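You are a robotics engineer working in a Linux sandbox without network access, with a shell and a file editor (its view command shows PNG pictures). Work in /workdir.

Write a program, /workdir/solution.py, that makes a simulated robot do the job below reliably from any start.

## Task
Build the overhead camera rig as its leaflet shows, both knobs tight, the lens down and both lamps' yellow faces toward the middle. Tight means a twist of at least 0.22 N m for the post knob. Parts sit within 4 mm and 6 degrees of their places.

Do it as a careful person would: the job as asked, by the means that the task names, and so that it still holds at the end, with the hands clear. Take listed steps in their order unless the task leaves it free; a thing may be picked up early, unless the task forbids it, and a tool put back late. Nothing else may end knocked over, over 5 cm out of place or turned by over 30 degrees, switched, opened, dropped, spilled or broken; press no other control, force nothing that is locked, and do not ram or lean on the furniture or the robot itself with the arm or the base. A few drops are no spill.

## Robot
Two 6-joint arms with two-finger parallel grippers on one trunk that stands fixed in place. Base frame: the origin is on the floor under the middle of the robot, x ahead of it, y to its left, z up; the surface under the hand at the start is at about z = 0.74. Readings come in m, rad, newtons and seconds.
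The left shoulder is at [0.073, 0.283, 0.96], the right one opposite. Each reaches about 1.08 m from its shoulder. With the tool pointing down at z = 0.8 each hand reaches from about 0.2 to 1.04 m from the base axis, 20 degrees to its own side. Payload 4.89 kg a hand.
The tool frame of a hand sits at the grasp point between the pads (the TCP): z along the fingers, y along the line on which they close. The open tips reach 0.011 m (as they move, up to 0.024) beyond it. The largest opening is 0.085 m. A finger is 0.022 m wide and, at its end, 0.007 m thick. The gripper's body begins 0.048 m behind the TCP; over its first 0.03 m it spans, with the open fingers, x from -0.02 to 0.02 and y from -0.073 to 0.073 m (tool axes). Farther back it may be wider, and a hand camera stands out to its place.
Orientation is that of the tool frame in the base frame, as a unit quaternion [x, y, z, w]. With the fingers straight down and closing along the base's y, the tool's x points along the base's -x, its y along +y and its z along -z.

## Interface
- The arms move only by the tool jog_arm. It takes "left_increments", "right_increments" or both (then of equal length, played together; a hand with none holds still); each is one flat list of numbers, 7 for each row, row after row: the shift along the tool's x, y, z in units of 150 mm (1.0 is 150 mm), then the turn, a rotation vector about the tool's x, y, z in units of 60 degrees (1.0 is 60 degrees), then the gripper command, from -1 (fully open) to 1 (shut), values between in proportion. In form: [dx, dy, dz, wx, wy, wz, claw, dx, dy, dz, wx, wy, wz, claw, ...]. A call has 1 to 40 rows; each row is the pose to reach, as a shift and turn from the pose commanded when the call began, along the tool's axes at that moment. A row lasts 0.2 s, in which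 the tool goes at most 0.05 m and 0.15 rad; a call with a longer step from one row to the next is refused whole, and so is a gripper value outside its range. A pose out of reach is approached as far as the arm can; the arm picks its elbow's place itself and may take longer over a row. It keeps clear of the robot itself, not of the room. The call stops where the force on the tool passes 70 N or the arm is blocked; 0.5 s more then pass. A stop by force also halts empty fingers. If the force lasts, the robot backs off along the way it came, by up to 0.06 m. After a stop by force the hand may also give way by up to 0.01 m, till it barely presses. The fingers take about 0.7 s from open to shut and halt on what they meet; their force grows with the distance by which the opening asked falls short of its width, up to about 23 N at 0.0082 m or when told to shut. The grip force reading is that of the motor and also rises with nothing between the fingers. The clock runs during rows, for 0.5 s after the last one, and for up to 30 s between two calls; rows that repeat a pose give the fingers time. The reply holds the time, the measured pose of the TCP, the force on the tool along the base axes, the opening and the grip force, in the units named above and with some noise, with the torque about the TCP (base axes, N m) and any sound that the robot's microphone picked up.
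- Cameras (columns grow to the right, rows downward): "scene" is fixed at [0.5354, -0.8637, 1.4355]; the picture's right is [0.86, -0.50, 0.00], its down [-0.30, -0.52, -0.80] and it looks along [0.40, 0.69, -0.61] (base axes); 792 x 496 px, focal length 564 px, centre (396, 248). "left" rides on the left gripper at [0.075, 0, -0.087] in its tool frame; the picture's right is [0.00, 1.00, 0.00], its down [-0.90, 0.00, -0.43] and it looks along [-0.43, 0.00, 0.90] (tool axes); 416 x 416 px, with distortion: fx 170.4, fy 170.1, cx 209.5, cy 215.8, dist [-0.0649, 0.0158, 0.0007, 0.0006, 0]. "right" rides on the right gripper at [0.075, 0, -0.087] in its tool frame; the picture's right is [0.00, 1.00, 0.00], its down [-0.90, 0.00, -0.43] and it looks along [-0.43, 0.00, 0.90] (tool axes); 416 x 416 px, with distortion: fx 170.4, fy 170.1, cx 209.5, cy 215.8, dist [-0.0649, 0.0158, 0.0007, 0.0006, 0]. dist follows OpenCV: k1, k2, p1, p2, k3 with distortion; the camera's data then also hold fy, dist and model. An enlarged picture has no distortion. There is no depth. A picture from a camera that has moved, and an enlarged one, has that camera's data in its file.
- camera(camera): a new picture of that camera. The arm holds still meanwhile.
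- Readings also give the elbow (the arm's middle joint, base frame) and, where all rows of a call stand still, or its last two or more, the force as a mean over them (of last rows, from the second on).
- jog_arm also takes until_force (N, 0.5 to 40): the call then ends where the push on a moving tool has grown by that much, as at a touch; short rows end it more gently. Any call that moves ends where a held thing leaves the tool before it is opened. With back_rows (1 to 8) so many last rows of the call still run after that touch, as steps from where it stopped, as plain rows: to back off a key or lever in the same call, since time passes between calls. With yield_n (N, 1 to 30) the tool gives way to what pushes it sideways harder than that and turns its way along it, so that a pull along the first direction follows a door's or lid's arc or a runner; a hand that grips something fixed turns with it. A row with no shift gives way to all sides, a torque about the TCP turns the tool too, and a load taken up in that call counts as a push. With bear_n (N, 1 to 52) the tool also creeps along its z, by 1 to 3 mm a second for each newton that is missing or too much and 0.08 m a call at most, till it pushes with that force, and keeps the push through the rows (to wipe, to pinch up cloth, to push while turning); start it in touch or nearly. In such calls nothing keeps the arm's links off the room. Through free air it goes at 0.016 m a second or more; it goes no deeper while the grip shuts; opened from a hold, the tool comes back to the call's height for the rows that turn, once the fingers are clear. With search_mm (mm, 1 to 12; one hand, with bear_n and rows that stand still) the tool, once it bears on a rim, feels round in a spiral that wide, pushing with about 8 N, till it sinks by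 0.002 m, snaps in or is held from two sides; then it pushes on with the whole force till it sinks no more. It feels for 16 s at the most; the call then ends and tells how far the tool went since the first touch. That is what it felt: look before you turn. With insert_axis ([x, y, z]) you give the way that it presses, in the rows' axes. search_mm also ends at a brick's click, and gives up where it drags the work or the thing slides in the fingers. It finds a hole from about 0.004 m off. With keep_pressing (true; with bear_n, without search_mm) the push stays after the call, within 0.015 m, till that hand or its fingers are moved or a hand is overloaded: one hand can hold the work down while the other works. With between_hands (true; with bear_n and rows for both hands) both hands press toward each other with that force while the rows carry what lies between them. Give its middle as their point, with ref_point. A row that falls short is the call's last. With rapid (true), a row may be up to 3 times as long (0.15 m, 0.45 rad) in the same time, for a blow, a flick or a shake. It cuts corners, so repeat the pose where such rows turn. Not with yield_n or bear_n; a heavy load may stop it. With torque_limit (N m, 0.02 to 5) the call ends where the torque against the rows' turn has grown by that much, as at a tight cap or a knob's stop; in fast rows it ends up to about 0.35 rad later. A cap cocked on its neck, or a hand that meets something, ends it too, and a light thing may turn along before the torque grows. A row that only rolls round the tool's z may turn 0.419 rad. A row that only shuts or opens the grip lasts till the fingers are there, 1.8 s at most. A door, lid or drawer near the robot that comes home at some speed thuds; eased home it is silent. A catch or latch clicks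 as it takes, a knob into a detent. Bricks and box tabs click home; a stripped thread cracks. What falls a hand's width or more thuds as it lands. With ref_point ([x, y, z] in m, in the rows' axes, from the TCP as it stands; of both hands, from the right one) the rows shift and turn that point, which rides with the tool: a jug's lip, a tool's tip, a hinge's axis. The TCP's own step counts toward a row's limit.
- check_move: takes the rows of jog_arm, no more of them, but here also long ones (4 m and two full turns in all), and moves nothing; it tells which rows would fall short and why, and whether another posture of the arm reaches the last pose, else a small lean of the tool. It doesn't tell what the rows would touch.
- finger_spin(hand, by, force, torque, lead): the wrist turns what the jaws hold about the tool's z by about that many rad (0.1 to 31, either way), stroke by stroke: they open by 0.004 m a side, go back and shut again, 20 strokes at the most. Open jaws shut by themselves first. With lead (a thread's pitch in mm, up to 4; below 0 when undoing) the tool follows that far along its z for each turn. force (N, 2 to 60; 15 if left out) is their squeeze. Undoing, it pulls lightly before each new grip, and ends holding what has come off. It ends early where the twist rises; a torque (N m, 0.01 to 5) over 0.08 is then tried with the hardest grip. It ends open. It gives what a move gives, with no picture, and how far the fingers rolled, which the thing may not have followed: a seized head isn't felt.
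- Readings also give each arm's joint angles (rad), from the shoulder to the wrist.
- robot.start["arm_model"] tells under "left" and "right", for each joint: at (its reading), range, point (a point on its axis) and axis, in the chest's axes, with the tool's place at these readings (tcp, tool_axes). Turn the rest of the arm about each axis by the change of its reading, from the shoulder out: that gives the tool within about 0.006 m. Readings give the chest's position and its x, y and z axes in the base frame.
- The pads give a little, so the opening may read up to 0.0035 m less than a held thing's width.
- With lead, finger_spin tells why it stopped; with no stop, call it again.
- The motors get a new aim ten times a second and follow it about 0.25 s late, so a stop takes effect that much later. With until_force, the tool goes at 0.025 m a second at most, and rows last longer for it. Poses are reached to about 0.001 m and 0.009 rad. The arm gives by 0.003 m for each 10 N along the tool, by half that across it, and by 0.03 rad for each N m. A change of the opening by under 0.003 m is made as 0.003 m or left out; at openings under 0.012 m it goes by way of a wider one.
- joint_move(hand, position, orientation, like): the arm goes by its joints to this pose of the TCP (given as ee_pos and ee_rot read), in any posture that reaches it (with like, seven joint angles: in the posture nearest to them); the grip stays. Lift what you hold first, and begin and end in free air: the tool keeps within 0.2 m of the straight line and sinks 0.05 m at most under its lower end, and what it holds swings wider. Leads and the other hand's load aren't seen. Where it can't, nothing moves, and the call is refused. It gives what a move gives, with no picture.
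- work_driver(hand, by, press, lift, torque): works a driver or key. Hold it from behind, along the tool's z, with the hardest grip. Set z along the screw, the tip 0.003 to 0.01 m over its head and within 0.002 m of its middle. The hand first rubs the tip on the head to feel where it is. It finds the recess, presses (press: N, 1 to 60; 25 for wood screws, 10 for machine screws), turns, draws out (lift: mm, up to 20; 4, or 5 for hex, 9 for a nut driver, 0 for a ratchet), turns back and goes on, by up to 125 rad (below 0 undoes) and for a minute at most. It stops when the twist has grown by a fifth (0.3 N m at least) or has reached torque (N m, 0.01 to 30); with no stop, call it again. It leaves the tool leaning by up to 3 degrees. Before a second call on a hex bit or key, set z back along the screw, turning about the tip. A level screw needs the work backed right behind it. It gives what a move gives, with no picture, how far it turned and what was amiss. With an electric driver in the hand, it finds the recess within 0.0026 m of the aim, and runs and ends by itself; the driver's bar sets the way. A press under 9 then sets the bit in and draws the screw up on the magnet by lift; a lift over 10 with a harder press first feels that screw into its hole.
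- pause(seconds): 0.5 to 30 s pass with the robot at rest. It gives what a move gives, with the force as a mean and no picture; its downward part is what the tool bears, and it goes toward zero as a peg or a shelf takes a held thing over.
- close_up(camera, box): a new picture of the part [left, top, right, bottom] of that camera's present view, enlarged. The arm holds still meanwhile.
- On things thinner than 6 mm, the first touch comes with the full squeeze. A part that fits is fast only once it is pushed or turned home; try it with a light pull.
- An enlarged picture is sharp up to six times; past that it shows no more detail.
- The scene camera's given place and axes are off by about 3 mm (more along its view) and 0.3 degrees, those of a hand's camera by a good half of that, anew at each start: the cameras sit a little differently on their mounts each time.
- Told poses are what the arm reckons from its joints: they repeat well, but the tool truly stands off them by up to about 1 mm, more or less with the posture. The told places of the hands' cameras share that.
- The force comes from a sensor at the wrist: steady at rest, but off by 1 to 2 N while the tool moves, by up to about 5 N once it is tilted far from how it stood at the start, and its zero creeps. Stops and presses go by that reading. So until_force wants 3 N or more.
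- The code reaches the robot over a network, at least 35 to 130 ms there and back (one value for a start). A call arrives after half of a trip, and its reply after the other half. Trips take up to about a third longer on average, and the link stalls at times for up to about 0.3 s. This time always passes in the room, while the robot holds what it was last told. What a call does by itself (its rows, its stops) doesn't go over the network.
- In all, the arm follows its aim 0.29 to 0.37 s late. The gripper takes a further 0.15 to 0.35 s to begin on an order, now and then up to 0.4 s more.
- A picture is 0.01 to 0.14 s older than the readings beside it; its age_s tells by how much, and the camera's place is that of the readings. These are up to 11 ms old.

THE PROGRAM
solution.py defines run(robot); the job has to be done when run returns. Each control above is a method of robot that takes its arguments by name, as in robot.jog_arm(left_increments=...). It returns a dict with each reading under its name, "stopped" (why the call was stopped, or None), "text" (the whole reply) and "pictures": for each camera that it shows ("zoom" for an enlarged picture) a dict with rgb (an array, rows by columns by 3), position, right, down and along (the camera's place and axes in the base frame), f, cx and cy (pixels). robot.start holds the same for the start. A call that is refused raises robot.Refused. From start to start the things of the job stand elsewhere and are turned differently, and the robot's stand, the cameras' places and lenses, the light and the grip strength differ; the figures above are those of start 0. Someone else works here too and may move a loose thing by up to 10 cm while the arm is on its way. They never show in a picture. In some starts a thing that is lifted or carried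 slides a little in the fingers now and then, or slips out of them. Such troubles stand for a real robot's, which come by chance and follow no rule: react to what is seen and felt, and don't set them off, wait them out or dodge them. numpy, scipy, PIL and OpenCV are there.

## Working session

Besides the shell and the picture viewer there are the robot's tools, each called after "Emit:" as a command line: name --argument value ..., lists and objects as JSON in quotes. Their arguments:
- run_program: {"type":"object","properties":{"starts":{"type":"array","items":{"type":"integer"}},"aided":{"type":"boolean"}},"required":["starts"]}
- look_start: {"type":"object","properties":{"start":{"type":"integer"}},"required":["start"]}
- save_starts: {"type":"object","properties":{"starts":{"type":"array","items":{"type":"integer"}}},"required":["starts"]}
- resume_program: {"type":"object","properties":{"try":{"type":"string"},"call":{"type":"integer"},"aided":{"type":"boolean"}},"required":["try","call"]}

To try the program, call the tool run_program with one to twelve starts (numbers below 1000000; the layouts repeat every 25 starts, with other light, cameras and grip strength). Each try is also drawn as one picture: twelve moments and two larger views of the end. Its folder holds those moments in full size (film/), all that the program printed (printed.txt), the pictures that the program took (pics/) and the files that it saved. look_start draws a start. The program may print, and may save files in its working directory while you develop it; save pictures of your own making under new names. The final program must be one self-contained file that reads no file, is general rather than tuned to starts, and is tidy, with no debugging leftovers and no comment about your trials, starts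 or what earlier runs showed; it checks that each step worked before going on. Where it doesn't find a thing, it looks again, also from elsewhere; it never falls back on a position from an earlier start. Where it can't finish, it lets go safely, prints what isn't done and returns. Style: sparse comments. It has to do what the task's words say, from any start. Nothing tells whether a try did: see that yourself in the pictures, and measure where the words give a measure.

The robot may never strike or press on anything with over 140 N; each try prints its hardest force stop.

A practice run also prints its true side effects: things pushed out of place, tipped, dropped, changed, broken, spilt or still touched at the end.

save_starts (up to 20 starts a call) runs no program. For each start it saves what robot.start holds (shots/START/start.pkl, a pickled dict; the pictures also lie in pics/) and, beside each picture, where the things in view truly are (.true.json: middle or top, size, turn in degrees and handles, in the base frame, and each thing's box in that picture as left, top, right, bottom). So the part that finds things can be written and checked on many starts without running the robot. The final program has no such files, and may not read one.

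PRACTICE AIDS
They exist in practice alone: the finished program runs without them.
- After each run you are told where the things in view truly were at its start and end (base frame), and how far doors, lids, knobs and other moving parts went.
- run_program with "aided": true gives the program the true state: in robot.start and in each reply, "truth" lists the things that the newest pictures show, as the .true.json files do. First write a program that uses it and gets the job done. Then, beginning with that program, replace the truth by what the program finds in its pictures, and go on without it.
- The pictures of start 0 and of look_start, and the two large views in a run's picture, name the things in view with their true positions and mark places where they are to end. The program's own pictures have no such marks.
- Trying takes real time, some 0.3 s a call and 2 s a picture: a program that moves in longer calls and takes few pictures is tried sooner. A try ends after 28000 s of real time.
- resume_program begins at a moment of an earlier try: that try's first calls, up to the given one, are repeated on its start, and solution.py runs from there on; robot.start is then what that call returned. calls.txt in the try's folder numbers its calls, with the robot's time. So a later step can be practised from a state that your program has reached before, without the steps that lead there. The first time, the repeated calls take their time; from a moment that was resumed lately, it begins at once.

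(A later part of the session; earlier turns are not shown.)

```bash
cd /workdir && cat src/80_*
```

```text
# ---------------------------------------------------------------- the job

SURVEY_SPOTS = {1: ((0.56, 0.42), (0.79, 0.42), (0.77, 0.12), (0.56, 0.12)),
                -1: ((0.56, -0.48), (0.79, -0.48), (0.77, -0.18), (0.56, -0.18))}
SURVEY_CHANGES = ((0, 0, 0), (-0.03, 0.05, 20), (0.0, -0.05, -20))
TILES = ((4, 10, 212, 218), (204, 10, 412, 218), (4, 130, 212, 338), (204, 130, 412, 338))
TRIES = 6


class Job(Hands):
    def __init__(self, robot):
        super().__init__(robot)
        self.surveys = 0

    def pictures_of_table(self, side):
        arm, views = self.engage(side, OPEN), []
        dx, dy, turn = SURVEY_CHANGES[self.surveys % len(SURVEY_CHANGES)]
        R = rot(turn * DEG * Z) @ rot(-15 * DEG * Y) @ DOWN
        for x, y in SURVEY_SPOTS[side]:
            self.go(arm, pose(R, np.array([x + dx, y + dy, 1.15]) - R @ arm.mount[:3, 3]))
            if arm.mount is arm.told_mount:
                arm.calibrate()
            views += [arm.picture(box) for box in TILES]
        if arm.wood is None:
            arm.wood = wood_tone(views)
        for view in views:
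            view.wood = arm.wood
        return views

    def pictures_round(self, spot):
        spot = np.r_[spot[:2], TABLE + 0.02]
        arm, views = self.engage(min(SIDES, key=lambda side: norm(spot - shoulder(side))), OPEN), []
        for lean in ((0, -40), (30, -15), (0, 15), (-30, -15)):
            R = rot(np.r_[lean, 0] * DEG) @ DOWN
            tools = np.array([pose(R, spot - R @ (arm.mount[:3, 3] + Z * away)) for away in (0.26, 0.32, 0.38)])
            for T in tools[self.space(arm).allows(tools, 0.025)][:1]:
                self.go(arm, T)
                views.append(arm.look(padded(spot[None], 0.1)))
        return views

    def review(self, views):
        """Follows the base if it has shifted, and forgets the loose parts that have gone from their places."""
        layout = self.layout
        if len(layout.rig) == 1:
            layout.seats[0].part = None
        for part in layout.loose + layout.rig[:1]:
            best = past_plate(views_of(part.kind, part.T, views), layout.besides(part))
            seen = fit_resting(part.kind, part.T, best, self.bodies_besides(part), flips=False)[0]
            if part is layout.base:
                note("base seen", round(seen.score, 2), step(part.T, seen.T, part.T))
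                if seen.score > 0.3 and apart(part.kind, seen.T, part.T)[0] > 2.5 * MM:
                    layout.move(part, seen.T)
            elif seen.score < 0.3 and not part.askew:
                note("gone", part.kind.name, round(seen.score, 2))
                layout.forget(part)

    def look_at_seats(self, views):
        """Finds missing parts that stand on their seats."""
        layout = self.layout
        for seat in layout.seats[1:]:
            if seat.kind in layout.missing and not seat.part and seat.on.part:
                home = seat.on.part.T @ seat.T
                fit = fit_edges(seat.kind.shape, home, views_of(seat.kind, home, views), home, [5 * MM] * 3 + [0] * 3,
                                [3 * MM, 3 * MM, 6 * MM, 0.03, 0.03, 0.1], self.bodies_besides())
                fill = colour_match(seat.kind, fit.T, views_of(seat.kind, home, views), self.bodies_besides())[0]
                note("at seat", seat.kind.name, round(fit.score, 2), fit.count, round(fill, 2))
                if fit.score > 0.45 and fill > 0.8:
                    layout.parts.append(Part(seat.kind, fit.T, askew=not sits_right(seat.kind, fit.T, home)))
                    seat.part = None if layout.parts[-1].askew else layout.parts[-1]

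    def survey(self):
        layout = self.layout
        views = [view for side in SIDES for view in self.pictures_of_table(side)]
        self.surveys += 1
        again = self.surveys > 1
        if not again:
            layout.table.map_outline(views)
        self.review(views)
        if layout.missing:
            found = detect(views, layout.table, layout.missing, layout.parts, again)
            if again:
                note("rough", [(part.kind.name, round(part.score, 2), part.middle * 1000, part.T[2, :3]) for part in found])
                sure = [part.kind for part in found if part.score > 0.4]
                spots = [spot for kind, spot in layout.traces.items() if layout.missing.count(kind) > sure.count(kind)]
                for spot in spots + [part.middle for part in found]:
                    views += self.pictures_round(spot)
                found = detect(views, layout.table, layout.missing, layout.parts, again)
            layout.parts += found
            note("found", [(part.kind.name, round(part.score, 2), part.middle * 1000, part.T[2, :3]) for part in found] if again else len(found))
            self.look_at_seats(views)
        layout.table.map_clutter(views, layout.parts)
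        if not bases_among(layout.parts):
            raise Trouble("the base is not found")
        layout.seats[0].part = bases_among(layout.parts)[0]

    def way_out(self, part):
        """For a part that cannot be moved: a neighbour to move first, or else the part once it is pushed round."""
        moved, staging = self.layout.clearing(part)
        if not staging.carries and self.push_round(part):
            staging = self.layout.staging(part, self.layout.seat_for(part))
        return moved, staging

    def stage(self, part, staging):
        """Sets a part down at another place on the table, or else a neighbour that is in the way."""
        if not staging.carries:
            part, staging = self.way_out(part)
            note("CLEAR", part.kind.name)
        if not staging.carries:
            raise Trouble(f"the {part.kind.name} cannot be taken as it lies")
        first, last = staging.carries[0], staging.carries[-1]
        arm = self.engage(first.side, first.take_opening)
        if not self.take(arm, part, first):
            return False
        if last is not first:
            note("PASS", part.kind.name)
            self.hand_over(arm, first.put, last)
        self.set_down(self.arms[last.side], staging.place)
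        return True

    def drag(self, goal, hands):
        layout = self.layout
        for slack in np.linspace(1, 2.5, 6):
            shift, turn = apart(layout.base.kind, layout.base.T, goal)
            if shift < 5 * MM * slack and turn < 1.5 * DEG * slack:
                return
            way, holds = layout.drag(goal, hands)
            grips = {self.arms[side]: inverse(way[0]) @ tools[0] for side, (tools, _) in holds.items()}
            self.withdraw()
            for arm, grip in grips.items():
                arm.jaws(holds[arm.side][1].min())
                tool = layout.base.T @ grip
                fit = self.measure_fixed(arm, layout.base, [tool], tool[:3, 3], 0.1)
                if fit.score < 0.25:
                    raise Lost(layout.base)
                self.close_in(arm, layout.base, fit.T @ grip)
                arm.grip()
                if abs(arm.width - 30.8 * MM) > 3 * MM:
                    raise Trouble("the fingers did not get the socket")
            start = layout.base.T
            count = int(max(norm(apply(way[-1], SOCKETS) - apply(start, SOCKETS))) / 0.006) + 1
            poses = between(start, way[-1], np.minimum(np.arange(1, count + 3) / count, 1))
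            stopped = self.link.play({arm: list(poses @ inverse(start) @ arm.T) for arm in grips})
            note("  dragged", stopped, [arm.force for arm in grips])
            layout.move(layout.base, way[-1])
            for arm in grips:
                arm.jaws(holds[arm.side][1].min())
            views = []
            for arm in grips:
                arm.glide(backed(arm.T), step=0.01)
                views.append(arm.look(padded(outline_of(layout.base), 0.01)))
            seen = fit_resting(layout.base.kind, layout.base.T, views, self.bodies_besides(layout.base), 8 * MM, False)[0]
            note("  base", round(seen.score, 2), seen.T[:3, 3] * 1000, yaw_of(seen.T) / DEG)
            layout.move(layout.base, seen.T)
        raise Trouble("the base does not come to its place")

    def place_base(self):
        layout, awkward = self.layout, []
        for _ in range(12):
            pulled, layout.lane, blockers = layout.base_way(awkward)
            if not blockers:
                break
            part = blockers[0]
            staging = layout.staging(part, layout.seat_for(part))
            note("BLOCKER", part.kind.name, staging.cost)
            if staging.carries or part in awkward:
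                self.stage(part, staging)
            else:
                awkward.append(part)
        else:
            raise Trouble("the base's way does not come clear")
        self.drag(pulled, 1)
        self.drag(layout.site, 2)
        layout.lane = []
        layout.order_twins()

    def lift_leaners(self):
        """Lays down the parts that lie on others before their turn, and looks for what they may have hidden."""
        layout = self.layout
        due = next((seat.kind for seat in layout.seats if not seat.done), None) if len(layout.rig) > 1 else None
        for part in layout.loose:
            if part.askew and part.kind is not due:
                staging = layout.staging(part, layout.seat_for(part))
                note("LEANER", part.kind.name, staging.cost)
                if staging.carries:
                    self.stage(part, staging)
                    if layout.missing:
                        self.survey()

    def fetch_far_parts(self):
        """Brings forward what the rig would shut in."""
        layout = self.layout
        for part in layout.loose:
            seat = layout.seat_for(part)
            for _ in range(3):
                if not layout.shut_in(part, seat):
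                    break
                moved, staging = part, layout.staging(part, seat)
                if not staging.carries:
                    moved, staging = self.way_out(part)
                note("FETCH", moved.kind.name + "?" * (not staging.carries), staging.cost)
                if not staging.carries or (self.stage(moved, staging) and moved is part):
                    break

    def find_seat(self, arm, seat, tool):
        """Where a part has to end, as the arm that brings it sees the place."""
        home = seat.on.part.T @ seat.T
        mouth = home[:3, 3] + Z * seat.kind.depth * MM
        anchors = [(stud.part, apply(stud.part.T, Z * 192 * MM), 0.03) for stud in seat.studs]
        anchors = anchors or [(seat.on.part, mouth, 0.09 if seat.kind.name == "dish" else max(0.04, norm(seat.kind.shape.bounds[1, :2]) + 0.012))]
        found = []
        for part, site, radius in anchors:
            tools = [shifted(tool, (site - mouth) * share) for share in ((0, 0.4, 0.8, 1.2) if seat.studs else (0,))]
            fit = self.measure_fixed(arm, part, tools, site, radius)
            if fit.score < 0.25:
                raise Trouble(f"the {part.kind.name} is not where it was")
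            found.append(apply(fit.T @ inverse(part.T), site))
        along = found[1] - found[0] if seat.studs else (fit.T @ seat.T)[:3, 0]
        return flat(*(np.mean(found, axis=0) - Z * seat.kind.depth * MM), np.arctan2(along[1], along[0]))

    def mount(self, seat, part, carry):
        kind = part.kind
        arm = self.engage(carry.side, carry.take_opening)
        home = self.find_seat(arm, seat, carry.put)
        if not self.take(arm, part, carry):
            return
        turned, opening = self.bring(arm, home, kind.depth * MM + 6 * MM, seat.on.kind)
        self.insert(arm, turned)
        tool = arm.T
        seat.tight = kind.name == "knob" and self.tighten(arm, turned, kind.proud * MM)
        self.let_go(arm, opening)
        part.T, part.askew = home, False
        fit = self.measure_fixed(arm, part, [tool], part.middle, 0.2, doubt=True)
        note("  VERIFY", kind.name, round(fit.score, 2), (apply(fit.T, kind.middle) - part.middle) * 1000, round(apart(kind, fit.T, home)[1] / DEG, 1))
        if fit.score < 0.22:
            raise Lost(part)
        part.T, part.askew = fit.T, not sits_right(kind, fit.T, home)
        if part.askew:
            raise Trouble(f"the {kind.name} does not sit right")
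        seat.part = part

    def retighten(self, seat):
        """Turns a knob that is on its stud already."""
        layout, knob = self.layout, seat.part
        puts = layout.puts(seat, [part for part in layout.rig if part is not knob], layout.loose)
        side = min(SIDES, key=lambda side: puts[side].costs.min())
        best = puts[side].costs.argmin()
        arm, tool = self.engage(side, puts[side].openings[best]), puts[side].tools[best]
        knob.T = self.measure_fixed(arm, knob, [tool], knob.middle, 0.2).T
        self.close_in(arm, knob, shifted(tool, knob.T[:3, 3] - seat.nominal(layout.base.T)[:3, 3]))
        seat.tight = self.tighten(arm, knob.T, 0.0)
        self.let_go(arm, puts[side].openings[best])

    def assemble(self):
        layout = self.layout
        for kind in KINDS.values():
            if kind.name in ("dish", "post") and any(part.kind is kind for part in layout.loose):
                self.fetch_far_parts()
            for _ in range(8):
                undone = [seat for seat in layout.seats if seat.kind is kind and not seat.done]
                if not undone:
                    break
                if undone[0].part:
                    self.retighten(undone[0])
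                    continue
                if not any(part.kind is kind for part in layout.loose):
                    raise Trouble(f"the {kind.name} is not found")
                seat, part, carry = layout.pairing(kind)[0]
                staging = layout.staging(part, seat) if carry.cost > 2 else Staging()
                if np.isfinite(carry.cost) and carry.cost < staging.cost + 1:
                    note("MOUNT", kind.name, round(carry.cost, 2), carry.side, "lean", [round(angle_between(T[:3, 2], -Z) / DEG) for T in (carry.take, carry.put)], "t", self.link.readings["t"])
                    self.mount(seat, part, carry)
                else:
                    note("STAGE", kind.name, staging.cost)
                    self.stage(part, staging)
            else:
                raise Trouble(f"the {kind.name} does not get to its seat")

    def free_hands(self):
        for arm in sorted(self.arms.values(), key=lambda arm: arm.load is not None):
            if arm.load and arm.holds:
                try:
                    self.park(self.arms[-arm.side])
                    self.set_aside(arm)
                except Trouble as trouble:
                    note("aside failed", trouble)
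                    if arm.load and arm.holds:
                        self.drop_off(arm)
            if arm.load:
                self.layout.forget(arm.load)
                arm.load = None
            if arm.shut:
                arm.jaws(min(OPEN, arm.width + SLACKS[1]))
                arm.glide(backed(arm.T), step=0.005, until_force=10)

    def work(self):
        self.free_hands()
        self.survey()
        if self.layout.missing:
            self.survey()
        self.lift_leaners()
        if len(self.layout.rig) < 2:
            self.place_base()
        self.assemble()


def run(robot):
    job, failures = Job(robot), []
    while failures.count(len(job.layout.rig)) < TRIES:
        try:
            job.work()
            break
        except Exception as trouble:
            print("Trouble:", trouble)
            if not isinstance(trouble, Trouble): note(traceback.format_exc()[-900:])
            failures.append(len(job.layout.rig))
            if isinstance(trouble, Lost) and trouble.part not in job.layout.rig[1:]:
                job.layout.forget(trouble.part)
    for last in (job.free_hands, job.withdraw):
        try:
            last()
        except Trouble as trouble:
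            print("Trouble:", trouble)
    undone = [seat.kind.name for seat in job.layout.seats if not seat.done]
    print("Not done: " + ", ".join(undone) if undone else "The rig is built.")
```

```bash
cd /workdir && cat src/70_*
```

```text
# ---------------------------------------------------------------- looking closely, taking and putting

VIEW_OFFSETS = np.array(list(itertools.product((BACK, 0.075), (0, 0.03, 0.07), (0, -0.04, 0.04), (0.028, 0.014, 0))))
SPIN, PITCH, TIGHT = 14.0, 1.25 * MM, 0.45
HOPS = np.vstack([np.zeros((1, 3)), circle(1.7, 0, n=6)[[0, 3, 1, 4, 2, 5]], circle(3.2, 0, n=10)]) * MM
SLIDES = np.vstack([np.zeros((1, 3)), *(circle(radius, 2, n=12) for radius in (8, 16, 28))]) * MM


class Lost(Trouble):
    def __init__(self, part):
        super().__init__(f"the {part.kind.name} is not where it was")
        self.part = part


def nearest_alike(kind, T, reference):
    copies = T @ kind.symmetries
    return copies[np.sum(copies[:, :3, :3] * reference[:3, :3], axis=(1, 2)).argmax()]


def apart(kind, A, B):
    """How far two poses of a part differ, in place and in angle."""
    A = nearest_alike(kind, A, B)
    angle = angle_between(A[:3, 2], B[:3, 2]) if kind.turns > 4 else norm(rotvec(A[:3, :3].T @ B[:3, :3]))
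    return norm(apply(A, kind.middle) - apply(B, kind.middle)), angle


def sits_right(kind, T, home):
    shift = apply(T, kind.middle) - apply(home, kind.middle)
    return norm(shift[:2]) < 3 * MM and abs(shift[2]) < 4 * MM and apart(kind, T, home)[1] < 5 * DEG


def padded(points, margin):
    return np.vstack([points + margin * d for d in (X, Y, Z, -X, -Y, -Z)])


def outline_of(part):
    corners = part.kind.shape.corners
    return apply(part.T, corners[::1 + len(corners) // 60])


class Hands:
    def __init__(self, robot):
        self.link = Link(robot)
        self.arms = {arm.side: arm for arm in (Arm(self.link, name) for name in HANDS)}
        self.layout = Layout()

    def space(self, arm):
        return Space(arm, self.layout.table, self.layout.besides(arm.load), self.arms[-arm.side])

    def go(self, arm, T):
        stopped = arm.play(Router(self.space(arm), arm.T, T).rows())
        if stopped and arm.load and "left the tool" in stopped:
            self.check_load(arm)
            stopped = arm.play(Router(self.space(arm), arm.T, T).rows())
        if stopped or norm(arm.T[:3, 3] - T[:3, 3]) > 0.01:
            raise Trouble(f"the {arm.name} arm did not arrive ({stopped})")

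    def park(self, arm):
        T = pose(DOWN, (0.44, arm.side * 0.6, 1.06))
        if norm(arm.T[:3, 3] - T[:3, 3]) > 0.02:
            self.go(arm, T)

    def withdraw(self):
        for arm in self.arms.values():
            self.park(arm)

    def engage(self, side, opening):
        """The arm of that side, with the other one out of its way."""
        self.park(self.arms[-side])
        self.arms[side].jaws(opening)
        return self.arms[side]

    def bodies_besides(self, *parts):
        holding = [(hand_shape(round(arm.width / MM)), arm.T) for arm in self.arms.values() if arm.load in parts]
        return [part.body for part in self.layout.parts if part not in parts] + holding

    def stereo(self, arm, tools, part, points, margin):
        """Two enlarged pictures of points on a part, from either side of a spot near one of the tool poses."""
        offsets = np.tile(VIEW_OFFSETS, (len(tools), 1))
        back, rise, along, aside = offsets.T[..., None]
        tools = np.repeat(tools, len(VIEW_OFFSETS), axis=0)
        tools = shifted(tools, Z * rise - tools[:, :3, 2] * back + tools[:, :3, 0] * along)
        pairs = np.stack([shifted(tools, side * tools[:, :3, 1] * aside) for side in SIDES], axis=1)
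        costs = 5 * norm((tools @ arm.mount)[:, :3, 3] - points.mean(0)) - 30 * aside[:, 0] + 2 * np.abs(along[:, 0])
        costs[~self.space(arm).allows(pairs, 0.012).all(1)] = np.inf
        best, bodies = (np.inf, backed(np.stack([tools[0]] * 2), 0)), self.bodies_besides(part)
        for k in np.argsort(costs):
            if costs[k] >= best[0]:
                break
            hidden = 1 - np.mean([arm.sees(T, points, bodies) for T in pairs[k]])
            best = min(best, (costs[k] + 1.5 * hidden + 9 * (hidden > 0.97), pairs[k]), key=lambda option: option[0])
        views = []
        for T in sorted(best[1], key=lambda T: norm(T[:3, 3] - arm.T[:3, 3])):
            self.go(arm, T)
            views.append(arm.look(padded(points, margin), margin=2))
        return views

    def measure_loose(self, arm, part, tool):
        """Measures a loose part anew from close by; tells whether it lay about as thought."""
        views = self.stereo(arm, [tool], part, outline_of(part), 12 * MM)
        level = abs(outline_of(part)[:, 2].min() - TABLE) < 5 * MM and not part.askew
        views = views if level else past_plate(views, self.layout.parts)
        found = fit_resting(part.kind, part.T, views, self.bodies_besides(part), 8 * MM, True, 3 * MM, 1e-4 if level else 0.1)
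        seen = max(found, key=lambda other: other.score * (1 if apart(part.kind, other.T, part.T)[1] < 1 else 0.8))
        T = nearest_alike(part.kind, seen.T, part.T)
        note("  loose", part.kind.name, [round(other.score, 2) for other in found], step(flat(*part.middle), T, part.T))
        if seen.score < 0.2:
            raise Lost(part)
        shift, turn = apart(part.kind, T, part.T)
        self.layout.move(part, T)
        return shift < 7 * MM and turn < 8 * DEG

    def measure_fixed(self, arm, part, tools, site, radius, doubt=False):
        """The pose of a part of the rig as this arm sees it round the site."""
        shape = part.kind.shape
        points = apply(part.T, shape.corners)
        points = points[norm(points - site) < radius]
        views = self.stereo(arm, tools, part, points[::1 + len(points) // 40], 8 * MM)
        tilt = MM / norm(shape.bounds[1] - part.kind.middle)
        frame = pose(None, site)
        turn = np.pi / 5 if part.kind.name == "knob" else 0.0
        fit = fit_edges(shape, part.T, views, frame, [4.5 * MM] * 3 + [0, 0, turn],
                        [3 * MM] * 3 + [tilt, tilt, 2 * tilt + turn], self.bodies_besides(part))
        note("  fixed", part.kind.name, round(fit.score, 2), fit.count, step(frame, fit.T, part.T), fit.sigma[:3] * 1000)
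        if doubt:
            fit.T = right_way_round(part.kind, fit.T, views, self.bodies_besides(part))
        return fit

    def check_load(self, arm):
        """Makes sure that the load is still held, and follows it if it has slid; tells whether it has."""
        part = arm.load
        kind, shape, (rock, spin) = part.kind, part.kind.shape, part.kind.play
        part.T = arm.T @ arm.held
        if not arm.holds:
            raise Trouble(f"the {kind.name} has left the fingers")
        view = arm.look(padded(outline_of(part), 6 * MM), margin=2)
        tool, rig = view.tool, [other.body for other in self.layout.rig]
        T, closing = tool @ arm.gripped, tool[:3, 1]
        across = unit(np.cross(closing, Z))
        frame = pose(np.stack([across, closing, np.cross(across, closing)], axis=1), apply(tool, Z * (tip(arm.width) - 8 * MM)))
        firm = refine_edges(shape, tool @ arm.held, [view], frame, [0.07 * MM] * 3 + [rock / 8, 0.001, spin / 8], rig, T)
        spans, loose = [6 * MM, 0, 6 * MM, 0, 6 * DEG, spin * (spin > 0.1)], [4 * MM, 0.5 * MM, 4 * MM, rock, 0.1, spin]
        sunk = fit_edges(shape, T, [view], frame, [0, *spans[1:]], [0.3 * MM, 0.3 * MM, MM, rock, 0.012, spin], rig)
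        fit = fit_edges(shape, T, [view], frame, spans, loose, rig)
        if fit.score < 0.42:
            view = arm.look(padded(outline_of(Part(kind, T)), 0.035), margin=2)
            wide = fit_edges(shape, shifted(T, -Z * 0.01), [view], frame, [0.028, 0, 0.028, 0, 0.6, 0],
                             [0.03, 0.5 * MM, 0.03, rock, 0.5, spin])
            view = arm.look(padded(outline_of(Part(kind, wide.T)), 6 * MM), margin=2)
            wide = refine_edges(shape, wide.T, [view], frame, loose)
            note("  wide", round(wide.score, 2), wide.count, arm.pinches(shape, wide.T), step(frame, wide.T, T))
            if arm.pinches(shape, wide.T) and wide.count > 0.4 * fit.count and wide.score > fit.score + 0.04:
                fit = wide
        best = max((firm, 1.0), (sunk, 0.84), (fit, 0.75), key=lambda option: option[0].score * option[1])[0]
        slid = best is not firm
        note("  load", "" if not slid else "SUNK" if best is sunk else "SLID", [round(f.score, 2) for f in (firm, sunk, fit)], step(frame, best.T, T), arm.width)
        if max(fit.score, firm.score) < min(0.35, 0.65 * arm.clearest):
            raise Trouble(f"the {kind.name} does not show in the fingers")
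        part.T, arm.held, arm.clearest = best.T, inverse(tool) @ best.T, max(arm.clearest, best.score)
        if slid:
            arm.gripped = arm.held
        return slid

    def close_in(self, arm, part, goal):
        self.go(arm, backed(goal))
        view = arm.look(padded(outline_of(part), 8 * MM))
        last = refine_edges(part.kind.shape, part.T, [view], pose(None, goal[:3, 3]), [MM] * 3 + [0.005] * 3, self.bodies_besides(part))
        note("  last", round(last.score, 2), last.count)
        if last.count > 30 and last.score < 0.2:
            raise Lost(part)
        start = backed(goal, 0.028)
        stopped = arm.glide(start, step=0.005, until_force=8)
        if not stopped:
            arm.settle(start)
            stopped = arm.glide(shifted(arm.T, goal[:3, 3] - arm.T[:3, 3]), step=0.004, until_force=6)
        if stopped:
            arm.glide(backed(goal))
            raise Trouble("the fingers met something")

    def seize(self, arm, part, grip, width):
        self.close_in(arm, part, part.T @ grip)
        arm.grip(max(0.0, width - part.kind.squash * MM))
        note("  grip", arm.name, arm.width, width, untwist(inverse(part.T @ grip) @ arm.T) * 1000)
        if not -0.2 * width - 3 * MM < arm.width - width < 3 * MM:
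            raise Trouble(f"the fingers did not get the {part.kind.name}")
        arm.load, arm.grip_width, arm.clearest = part, arm.width, 0.42
        arm.held = arm.gripped = twist(untwist(inverse(arm.T) @ part.T @ grip) * [1, 0, 1, 0, 1, 0]) @ inverse(grip)

    def take(self, arm, part, carry):
        """Lifts a part; tells if instead it lay so differently that a new plan is needed."""
        grip = inverse(part.T) @ carry.take
        if not self.measure_loose(arm, part, carry.take):
            return False
        self.seize(arm, part, grip, carry.width)
        self.lift(arm)
        self.check_load(arm)
        return True

    def lift(self, arm):
        """Lifts the load, after drawing it out from under any loose part that overhangs it."""
        stops = [share * SLIDES for share in (0, 0.5, 1)] + [SLIDES + Z * share * LIFT for share in (0.3, 0.6, 1)]
        q, spare = solve_joints(arm.side, shifted(np.tile(arm.T, (len(stops), len(SLIDES), 1, 1)), stops))
        gaps = gap_to_parts(*arm_balls(arm.side, q, arm.balls), [part for part in self.layout.loose if part is not arm.load])
        slide = SLIDES[np.argmax(np.minimum(gaps.min(0), 3 * MM) - 0.08 * norm(SLIDES) + np.minimum(spare.min(0) + 6 * MM, 0))]
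        if slide.any():
            note("  DRAWN OUT", slide * 1000, gaps[:, 0] * 1000)
            arm.glide(shifted(arm.T, slide), step=0.003, until_force=8)
        arm.glide(shifted(arm.T, Z * LIFT), step=0.008)

    def hand_over(self, giver, tool, carry):
        """Passes the load to the other hand, with the giver's tool at that pose."""
        part, taker = giver.load, self.arms[carry.side]
        grip = inverse(tool @ giver.gripped) @ carry.take
        self.go(giver, tool)
        self.check_load(giver)
        taker.jaws(carry.take_opening)
        fit = self.measure_fixed(taker, part, [carry.take], part.middle, 0.07)
        if fit.score < 0.2:
            raise Trouble(f"the other hand does not see the {part.kind.name}")
        part.T = nearest_alike(part.kind, fit.T, part.T)
        self.seize(taker, part, grip, carry.width)
        self.let_go(giver, giver.width + SLACKS[1], 2 * BACK)
        self.park(giver)
        self.check_load(taker)

    def way_to_put(self, arm, T, rise, support=None):
        """The cost, the part's pose and the opening for putting the load at a pose with the hold it has."""
        kind, parts = arm.load.kind, self.layout.besides(arm.load)
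        copies = T @ kind.symmetries
        supports = [part for part in parts if support and part.kind is support]
        costs, openings = tool_access(arm.side, copies @ inverse(arm.held), np.full(len(copies), arm.width), rise,
                                      self.layout.table, parts, supports, lenience=1.4 * MM)
        return costs.min(), copies[costs.argmin()], openings[costs.argmin()]

    def bring(self, arm, T, height, support=None):
        """Carries the load to that height over a pose, high at first in case it has slid."""
        for _ in range(5):
            cost, T, opening = self.way_to_put(arm, T, height, support)
            if not np.isfinite(cost):
                break
            tools = np.array([shifted(T, Z * (height + extra)) @ inverse(arm.held) for extra in (0.035, 0.02, 0.008, 0)])
            allowed = self.space(arm).allows(tools, 0.0)
            self.go(arm, tools[allowed.argmax() if allowed.any() else -1])
            if self.check_load(arm):
                continue
            stopped = arm.glide(tools[-1], step=0.005, until_force=6)
            if not self.check_load(arm) and not stopped:
                return T, opening
        raise Trouble(f"the {arm.load.kind.name} cannot be put as it is held")

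    def lower(self, arm, by, force):
        return arm.glide(shifted(arm.T, -Z * by), step=0.0013, hold=0, until_force=force)

    def let_go(self, arm, opening, back=BACK):
        arm.jaws(opening)
        arm.load = None
        arm.glide(backed(arm.T, back), step=0.01)

    def set_down(self, arm, place):
        part = arm.load
        over, opening = self.bring(arm, shifted(place, Z * SAG), 5 * MM)
        self.lower(arm, 16 * MM, 4)
        note("  set down", (arm.T @ arm.held)[2, 3] - place[2, 3], arm.force)
        tool = arm.T
        self.let_go(arm, opening)
        part.T, part.askew = shifted(over, -Z * SAG), False
        self.measure_loose(arm, part, tool)

    def set_aside(self, arm):
        """Lays the load on a free place, whichever way the hold allows."""
        part = arm.load
        arm.glide(shifted(arm.T, Z * (part.kind.depth * MM + HOVER)), step=0.004, until_force=12)
        self.check_load(arm)
        for rest in part.kind.rests:
            for _, place in itertools.islice(self.layout.free_places(part, part.T, self.layout.besides(part), rest), 40):
                if self.way_to_put(arm, shifted(place, Z * SAG), LIFT)[0] < 1.5:
                    return self.set_down(arm, place)
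        raise Trouble(f"there is no place for the {part.kind.name}")

    def drop_off(self, arm):
        """Lowers a load of unknown pose over a free place till it touches, and lets go."""
        part = arm.load
        for _, place in itertools.islice(self.layout.free_places(part, part.T, self.layout.besides(part), part.kind.rests[0]), 40):
            T = pose(arm.T[:3, :3], apply(place, part.kind.middle) * [1, 1, 0] + Z * (TABLE + 0.15))
            if self.space(arm).allows(np.array([T, shifted(T, -Z * 0.06)]), 0.01).all():
                self.go(arm, T)
                break
        for _ in range(4):
            if arm.glide(shifted(arm.T, -Z * 0.06), step=0.002, hold=0, until_force=5):
                break
        self.layout.forget(part)
        self.let_go(arm, min(OPEN, arm.width + SLACKS[0]))

    def push_round(self, part):
        """Turns a part that no grip reaches, push by push, till one does; tells whether it has pushed."""
        for pushes in range(10):
            nudge, before = self.layout.nudge(part), part.T
            if not np.isfinite(nudge.cost):
                break
            note("NUDGE", part.kind.name, round(nudge.cost, 2), nudge.side, nudge.start[:3, 3] * 1000, nudge.start[:3, 2], round(yaw_of(nudge.swing) / DEG))
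            arm = self.engage(nudge.side, 0.0)
            if self.measure_loose(arm, part, nudge.start):
                start, touch, end = part.T @ inverse(before) @ np.array([nudge.start, nudge.touch, nudge.swing @ nudge.touch])
                self.go(arm, backed(start))
                stopped = arm.play([*line(arm.T, start, 0.005), *line(start, touch, 0.003), *line(touch, end, 0.003), end], until_force=6)
                note("  pushed", stopped, arm.force)
                self.layout.move(part, part.T if stopped else end @ inverse(touch) @ part.T)
                arm.glide(backed(arm.T @ inverse(touch) @ start, 0.02), step=0.005)
                self.measure_loose(arm, part, arm.T)
        return pushes > 0

    def hook(self, arm, touch, choice):
        """Hangs a corner of the tilted hood over the lamp's top and swings the rest of it down from there."""
        corners = rectangle(25, 13, 0) * MM
        corner = corners[np.argsort(norm(apply(touch, corners) - shoulder(arm.side)))[choice % 4]]
        out = np.sign(corner)

        def tool(tilt, aside, height):
            swing = pose(rot(np.cross(Z, out * [6.5, 12, 0]) * DEG * tilt), corner + (out * aside + Z * height) * MM)
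            return touch @ swing @ pose(None, -corner) @ inverse(arm.held)
        stops = [shifted(arm.T, Z * 5 * MM), tool(1, 3.3, 5), tool(1, 3.3, -3.3), tool(1, -3, -3.3), tool(0, -3, -4), tool(0, 0, -8)]
        arm.glide(stops[0], step=0.005)
        if arm.play([T for A, B in zip(stops, stops[1:]) for T in [*line(A, B, 0.003), B, B]], until_force=10):
            arm.glide(shifted(arm.T, Z * 0.012), step=0.005)
            arm.glide(stops[0], step=0.005)

    def insert(self, arm, home):
        """Lowers the load into its seat; where it meets the rim, it feels for the hole and tries round about."""
        kind = arm.load.kind
        depth, seated = kind.depth * MM, kind.proud * MM + 2.2 * MM

        def height():
            return (arm.T @ arm.held)[2, 3] - home[2, 3]

        ahead = arm.T[:3, 0] - arm.T[:3, 2] * np.sign(arm.T[2, 0])
        for tried, hop in enumerate(apply(flat(0, 0, 0, np.arctan2(ahead[1], ahead[0])), HOPS)):
            entry = shifted(home, hop + Z * (depth + 5 * MM)) @ inverse(arm.held)
            arm.glide(entry, step=0.005)
            arm.settle(entry, arm.held[:3, 3])
            off = step(home, arm.T @ arm.held, home)
            stopped = self.lower(arm, depth + 11 * MM, 4 if kind.gentle else 7)
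            note("  probe", hop[:2] * 1000, off, "->", round(height() * 1000, 1), bool(stopped))
            if kind.name == "hood" and abs(height() - depth) < 4 * MM:
                self.hook(arm, shifted(home, hop / 2 + Z * (height() + 0.5 * MM)), tried)
                note("  hook", round(height() * 1000, 1))
            begun = seated < height() < depth - 4 * MM
            if kind.feel and (begun or (seated < height() < depth + 3 * MM and not hop.any())):
                arm.play([arm.T] * 2, bear_n=20, search_mm=4, insert_axis=(-arm.T[2, :3]).tolist())
                note("  search", step(home, arm.T @ arm.held, home))
                stopped = None
            elif begun:
                stopped = self.lower(arm, height() + 9 * MM, 7 if kind.gentle else 20)
                note("  push", round(height() * 1000, 1), bool(stopped))
            if not stopped or not arm.holds:
                self.check_load(arm)
            if height() < -4 * MM:
                raise Trouble(f"the {kind.name} did not meet its seat")
            if height() < seated:
                return
            arm.glide(shifted(arm.T, Z * (depth + 5 * MM - height())), step=0.005)
            self.check_load(arm)
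        raise Trouble(f"the {kind.name} does not go into its seat")

    def tighten(self, arm, home, proud):
        """Spins the knob down its stud, with the hand set right over it again after each few turns."""
        top = arm.T[2, 3] - home[2, 3] - proud
        arm.load = None
        for spins in range(1, 8):
            reply = self.link.call("finger_spin", hand=arm.name, by=SPIN, force=15, torque=TIGHT, lead=PITCH / MM)
            arm.claw = 1 - 2 * arm.width / OPEN
            note("  spin", (arm.T[:3, 3] - home[:3, 3]) * 1000, reply["fingers rolled"], reply["stopped"])
            if reply["stopped"]:
                return "torque" in reply["stopped"]
            left = max(0.0, proud - spins * SPIN / (2 * np.pi) * PITCH)
            arm.glide(flat(*(home[:3, 3] + Z * (top + left)), yaw_of(arm.T @ pose(DOWN))) @ pose(DOWN), step=0.004)
        return False
```

```bash
cd /workdir && cat src/55_*
```

```text
# ---------------------------------------------------------------- free ways and grips

FAR = 0.06
BACK = 0.045
SLACKS = (0.024, 0.014, 0.008)


def arm_balls(side, q, balls):
    T, links = forward(side, q)
    return np.concatenate([apply(T, balls[:, :3]), links], axis=-2), np.r_[balls[:, 3], LINK_RADII]


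def gap_to_parts(centres, radii, parts):
    points = centres.reshape(-1, 3)
    room = np.broadcast_to(radii + FAR, centres.shape[:-1]).flatten()
    for part in parts:
        shape = part.kind.shape
        near = np.flatnonzero(norm(points - part.middle) < room + norm(shape.bounds[1] - part.kind.middle))
        room[near] = np.minimum(room[near], shape.distance(apply(inverse(part.T), points[near])))
    return (room.reshape(centres.shape[:-1]) - radii).min(-1)


def gap_to_table(centres, radii, table):
    return (table.distance(centres) - radii).min(-1)


def gap_to_balls(centres, radii, others, other_radii):
    large, other_large = radii > 0.013, other_radii > 0.013
    apart = norm(centres[..., large, None, :] - others[..., None, other_large, :])
    return (apart - radii[large, None] - other_radii[other_large]).min((-1, -2))


class Space:
    """The room round an arm with its load."""

    def __init__(self, arm, table, parts, other):
        self.side, self.balls, self.table, self.parts = arm.side, arm.balls, table, parts
        self.other = arm_balls(other.side, other.joints, other.balls)
        self.load = None if arm.load is None else apply(arm.held, arm.load.kind.middle)[None]
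        self.margins = [0.025, 0.01] if arm.load is None else [0.035, 0.022, 0.01, 0.005]
        self.margins.append(np.array([0.005, 0.005, 0.005, -np.inf]))

    def gaps(self, q):
        """To the parts, the table and the other arm; and how well an empty hand keeps high, or a load over the table."""
        centres, radii = arm_balls(self.side, q, self.balls)
        if self.load is None:
            care = (centres[..., 2] - radii).min(-1) - TABLE - 0.075
        else:
            care = 0.4 * self.table.inside(apply(forward(self.side, q)[0], self.load)[..., 0, :]) - 0.005
        return np.stack([gap_to_parts(centres, radii, self.parts), gap_to_table(centres, radii, self.table),
                         gap_to_balls(centres, radii, *self.other) - 0.02, care], axis=-1)

    def allows(self, tools, margin):
        q, spare = solve_joints(self.side, tools)
        return (spare > 0) & (self.gaps(q)[..., :3].min(-1) > margin)


class Router:
    """A way through free air, in straight stretches of the joints."""

    def __init__(self, space, start, goal):
        self.side, self.balls, self.gaps, self.margins = space.side, space.balls, space.gaps, space.margins
        self.slopes = np.array([0.15, 0.15, 0.15, 0.4 if space.load is None else 0.05])
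        self.tools = np.array([start, goal])
        self.ends, spare = solve_joints(self.side, self.tools)
        self.end_gaps = self.gaps(self.ends)
        if spare[1] < -6 * MM or self.end_gaps[1, :3].min() < -MM:
            raise Trouble("the hand has no room where it is to go")

    def clear(self, q, margin):
        away = norm(forward(self.side, q)[0][:, None, :3, 3] - self.tools[:, :3, 3])
        needed = (self.end_gaps - 1.5 * MM + away[..., None] * self.slopes).min(1)
        return np.all(self.gaps(q) >= np.minimum(needed, margin), axis=-1)

    def stretch(self, a, b, step):
        centres = arm_balls(self.side, np.linspace(a, b, 5), self.balls)[0]
        return np.linspace(a, b, int(norm(np.diff(centres, axis=0)).max(1).sum() / step) + 2)

    def stations(self):
        tools = []
        for share, turn in itertools.product((0, 0.5, 1), repeat=2):
            T = forward(self.side, self.ends[0] + turn * (self.ends[1] - self.ends[0]))[0]
            T[:3, 3] = self.tools[0, :3, 3] + share * (self.tools[1, :3, 3] - self.tools[0, :3, 3])
            inward = unit((shoulder(self.side) - T[:3, 3]) * [1, 1, 0])
            tools += [shifted(T, Z * rise + inward * back)
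                      for rise in (0.0, 0.03, 0.07, 0.12, 0.19, 0.27) for back in (0, 0.06, 0.14, 0.24)]
        tools = np.concatenate([tools, *(backed(self.tools, by) for by in (0.04, 0.08, 0.14))])
        chance = np.random.default_rng(0)
        tools = np.concatenate([tools, shifted(tools, chance.normal(0, 0.06, (len(tools), 3)))])
        q, spare = solve_joints(self.side, tools)
        return q[(spare > 0) & (tools[:, 0, 3] > 0.36)]

    def corners(self, margin):
        if self.clear(self.stretch(*self.ends, 0.008), margin).all():
            return self.ends
        stations = self.stations()
        nodes = np.vstack([self.ends, stations[self.clear(stations, margin)]])
        places = np.c_[forward(self.side, nodes)[0][:, :3, 3], 0.1 * nodes[:, 3:]]
        lengths = norm(places[:, None] - places) + 0.05
        checked = set()
        for _ in range(400):
            before = dijkstra(lengths, indices=1, return_predecessors=True)[1]
            if before[0] < 0:
                break
            way = [0]
            while way[-1] != 1:
                way.append(before[way[-1]])
            for i, j in zip(way, way[1:]):
                if (i, j) not in checked and not self.clear(self.stretch(nodes[i], nodes[j], 0.012), margin).all():
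                    near = np.outer(*(np.exp(-norm(places - places[k]) / 0.07) for k in (i, j)))
                    lengths += 0.25 * (near + near.T) * (lengths > 0)
                    lengths[i, j] = lengths[j, i] = 0
                    break
                checked.add((i, j))
            else:
                return nodes[way]
        return None

    def rows(self):
        """Tool poses for the way, closer together where it is narrow."""
        corners = next((way for way in map(self.corners, self.margins) if way is not None), None)
        if corners is None:
            note("NOWAY", self.side, self.tools[:, :3, 3], self.ends, self.end_gaps * 1000)
            raise Trouble("there is no free way")
        rows = []
        for a, b in zip(corners, corners[1:]):
            q = self.stretch(a, b, 0.003)
            tools = forward(self.side, q)[0]
            moves = untwist(inverse(tools[:-1]) @ tools[1:])
            room = ndimage.minimum_filter1d(self.gaps(q)[1:, :3].min(1), 11)
            pace = np.clip(0.008 + 0.6 * room, 0.008, 0.042)
            time = np.cumsum(np.maximum(norm(moves[:, :3]) / pace, norm(moves[:, 3:]) / (pace * 3)) + 1e-9)
            at = np.interp(np.linspace(0, time[-1], int(time[-1]) + 2)[1:], np.r_[0, time], np.linspace(0, 1, len(q)))
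            rows += [*forward(self.side, a + at[:, None] * (b - a))[0], tools[-1], tools[-1]]
        return rows


@dataclass
class Grips:
    poses: np.ndarray
    widths: np.ndarray
    costs: np.ndarray


def make_grips(shape, pinches):
    found = []
    for pinch in pinches:
        axis = np.array(pinch.axis, float)
        down = unit(axis * axis[2] - Z) if abs(axis[2]) < 0.9 else X
        balls = hand_balls(round(pinch.width))
        body, tips = balls[balls[:, 3] > 0.01], balls[balls[:, 3] < 0.005, :3] * [1, 0, 1]
        for flip, angle, reach in itertools.product((1, -1), pinch.angles, pinch.reaches):
            z = rot(axis * angle * DEG) @ down
            G = pose(np.stack([np.cross(flip * axis, z), flip * axis, z], axis=1),
                     np.array(pinch.point) * MM - z * (tip(pinch.width * MM) - reach * MM))
            bite = -shape.distance(apply(G, tips)).min() / MM
            if bite > 0.9 and (shape.distance(apply(G, body[:, :3])) - body[:, 3]).min() > 2 * MM:
                shallow = 0.03 * (pinch.reaches[0] - reach) + 0.12 * max(0, pinch.safe - reach) + 0.15 * max(0, 2.5 - bite)
                found.append((G, pinch.width * MM, pinch.cost + shallow))
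    return Grips(*map(np.array, zip(*found)))


@lru_cache
def grips_of(kind):
    return make_grips(kind.shape, kind.pinches)


def cheapest(costs, count):
    return [k for k in np.argsort(costs)[:count] if np.isfinite(costs[k])]


def backed(T, by=BACK):
    return shifted(T, -by * T[..., :3, 2])


@dataclass
class Access:
    """For each grip on a part at some place: the cost of having the tool there, its pose and its opening."""
    costs: np.ndarray
    tools: np.ndarray
    openings: np.ndarray


def tool_access(side, tools, widths, rise, table, parts, supports=(), lenience=0.0, stretch=0.0, slacks=SLACKS):
    """Costs and openings for tool poses that are come to along the fingers and left upward, or the reverse."""
    def headroom(hand):
        return np.minimum(gap_to_table(*hand, table) - 0.2 * MM, gap_to_parts(*hand, supports) - 1.4 * MM).min(1, initial=1)

    stops = np.stack([tools, backed(tools, BACK / 2), backed(tools), shifted(tools, Z * rise / 2), shifted(tools, Z * rise)], 1)
    q, spare = solve_joints(side, stops)
    spare[:, 1:3] += [2 * MM, 4 * MM]
    costs, openings = np.full(len(tools), np.inf), np.zeros(len(tools))
    others = [part for part in parts if part not in supports]
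    possible = (spare.min(1) > -3 * lenience - stretch) & (spare[:, 2] > -3 * lenience)
    possible &= (tools[:, 2, 2] < 0.1) & (np.ptp(q[..., 5], axis=1) < 1)
    possible &= tools[:, 2] @ [0.075, 0, -0.087, 1] > TABLE + 0.02
    for width in np.unique(widths):
        chosen = np.flatnonzero(possible & (widths == width))
        shut = arm_balls(side, q[chosen], hand_balls(round(width / MM)))
        body = (shut[0][..., shut[1] > 0.01, :], shut[1][shut[1] > 0.01])
        narrow = np.minimum(gap_to_parts(*shut, others), gap_to_table(*body, table) - 4 * MM).min(1, initial=1)
        keep = np.minimum(headroom(shut), narrow - 2.5 * MM) > -lenience
        chosen, narrow = chosen[keep], narrow[keep]
        for slack in slacks:
            opening = min(OPEN, width + slack)
            wide = arm_balls(side, q[chosen, :3], hand_balls(round(opening / MM)))
            room = np.minimum(narrow, gap_to_parts(*wide, others).min(1, initial=1))
            cost = 80 * (np.maximum(0.012 - room, 0) + 0.4 * (slacks[0] - slack)) ** 1.2
            cost = np.where(np.minimum(headroom(wide), room - 2.5 * MM) > -lenience, cost, np.inf)
            better = cost < costs[chosen]
            costs[chosen[better]], openings[chosen[better]] = cost[better], opening
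    lean = np.arccos(np.clip(-tools[:, 2, 2], -1, 1))
    strain = 15 * np.maximum(0.02 - spare.min(1), 0) + 0.04 * np.abs(q[:, 0, 5]) + 0.3 * q[:, 0, 4] ** 2
    overreach = np.where(spare.min(1) < -3 * lenience, 2 - 200 * spare.min(1), 0)
    return costs + 0.5 * lean ** 2 + strain + overreach, openings


def access(side, kind, T, rise, table, parts, supports=(), allowed=None, stretch=0.0):
    grips = grips_of(kind)
    chosen = np.arange(len(grips.costs)) if allowed is None else np.flatnonzero(allowed)
    tools = T @ kind.symmetries[:, None] @ grips.poses[chosen]
    afloat = apply(T, kind.shape.corners)[:, 2].min() - TABLE
    level = shifted(tools, -Z * afloat * (abs(afloat) < 3 * MM))
    costs, openings = (values.reshape(tools.shape[:2]) for values in tool_access(
        side, level.reshape(-1, 4, 4), np.tile(grips.widths[chosen], kind.turns), rise, table, parts, supports, stretch=stretch))
    best = costs.argmin(0), np.arange(len(chosen))
    out = Access(np.full(len(grips.costs), np.inf), np.zeros_like(grips.poses), np.zeros(len(grips.costs)))
    out.costs[chosen], out.tools[chosen], out.openings[chosen] = costs[best], tools[best], openings[best]
    return out


@dataclass
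class Carry:
    """One arm takes a part with the tool at one pose and lets go of it at another."""
    cost: float
    side: int
    width: float
    take: np.ndarray
    take_opening: float
    put: np.ndarray


def best_carry(side, kind, take, put):
    grips = grips_of(kind)
    costs = grips.costs + take.costs + put.costs
    k = costs.argmin()
    return Carry(costs[k], side, grips.widths[k], take.tools[k], take.openings[k], put.tools[k])


def hands_pass(A, width_a, B, width_b):
    """Whether each of two hands can come to its grip on a part, and leave it, while the other one holds on."""
    for moving, width, still, other in ((A, width_a, B, width_b), (A, width_a + SLACKS[1], B, width_b),
                                        (B, width_b + SLACKS[1], A, width_a)):
        one, two = hand_balls(round(width / MM)), hand_balls(round(other / MM))
        centres = apply(np.array([backed(moving, by) for by in (0, BACK / 3, BACK, 2 * BACK)]), one[:, :3])
        gaps = norm(centres[:, :, None] - apply(still, two[:, :3])) - one[:, 3, None] - two[:, 3]
        if gaps.min() < 6 * MM or gaps[:, one[:, 3] > 0.013][..., two[:, 3] > 0.013].min() < 0.025:
            return False
    return True


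def meeting(kind, grips, table, parts):
    """A pose for a part, low over the table, at which each side's hand can have its grip on it."""
    chance = np.random.default_rng(0)
    poses = np.tile(np.eye(4), (20000, 1, 1))
    poses[:, :3, :3] = Rotation.from_quat(chance.normal(size=(len(poses), 4))).as_matrix()
    middles = chance.uniform((table.front + 0.06, -0.4, 0.86), (table.front + 0.2, 0.3, 1.12), (len(poses), 3))
    poses[:, :3, 3] = middles - poses[:, :3, :3] @ kind.middle
    joints = {side: solve_joints(side, np.stack([poses @ grip, backed(poses @ grip, 2 * BACK)], 1)) for side, grip in grips.items()}
    costs = 4 * middles[:, 2] + 8 * np.maximum(0.14 - table.inside(middles), 0)
    for q, spare in joints.values():
        costs += np.where(spare.min(1) > 0.02, 0.5 * q[:, 0, 4] ** 2 + 0.05 * np.abs(q[:, 0, 5]), np.inf)
    best = cheapest(costs, 800)
    arms = [arm_balls(side, q[best], hand_balls(60)) for side, (q, _) in joints.items()]
    bodies = arms + [(apply(poses[best], kind.shape.balls[:, :3])[:, None], kind.shape.balls[:, 3])]
    room = np.min([np.minimum(gap_to_parts(*body, parts), gap_to_table(*body, table)).min(1, initial=1) for body in bodies], axis=0)
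    links = [(centres[..., -len(LINK_RADII):, :], LINK_RADII) for centres, _ in arms]
    room = np.minimum(room, np.minimum(gap_to_balls(*links[0], *arms[1]), gap_to_balls(*links[1], *arms[0])).min(1, initial=1) - 0.01)
    return poses[best[np.argmax(room > 0.03)]] if np.any(room > 0.03) else None
```

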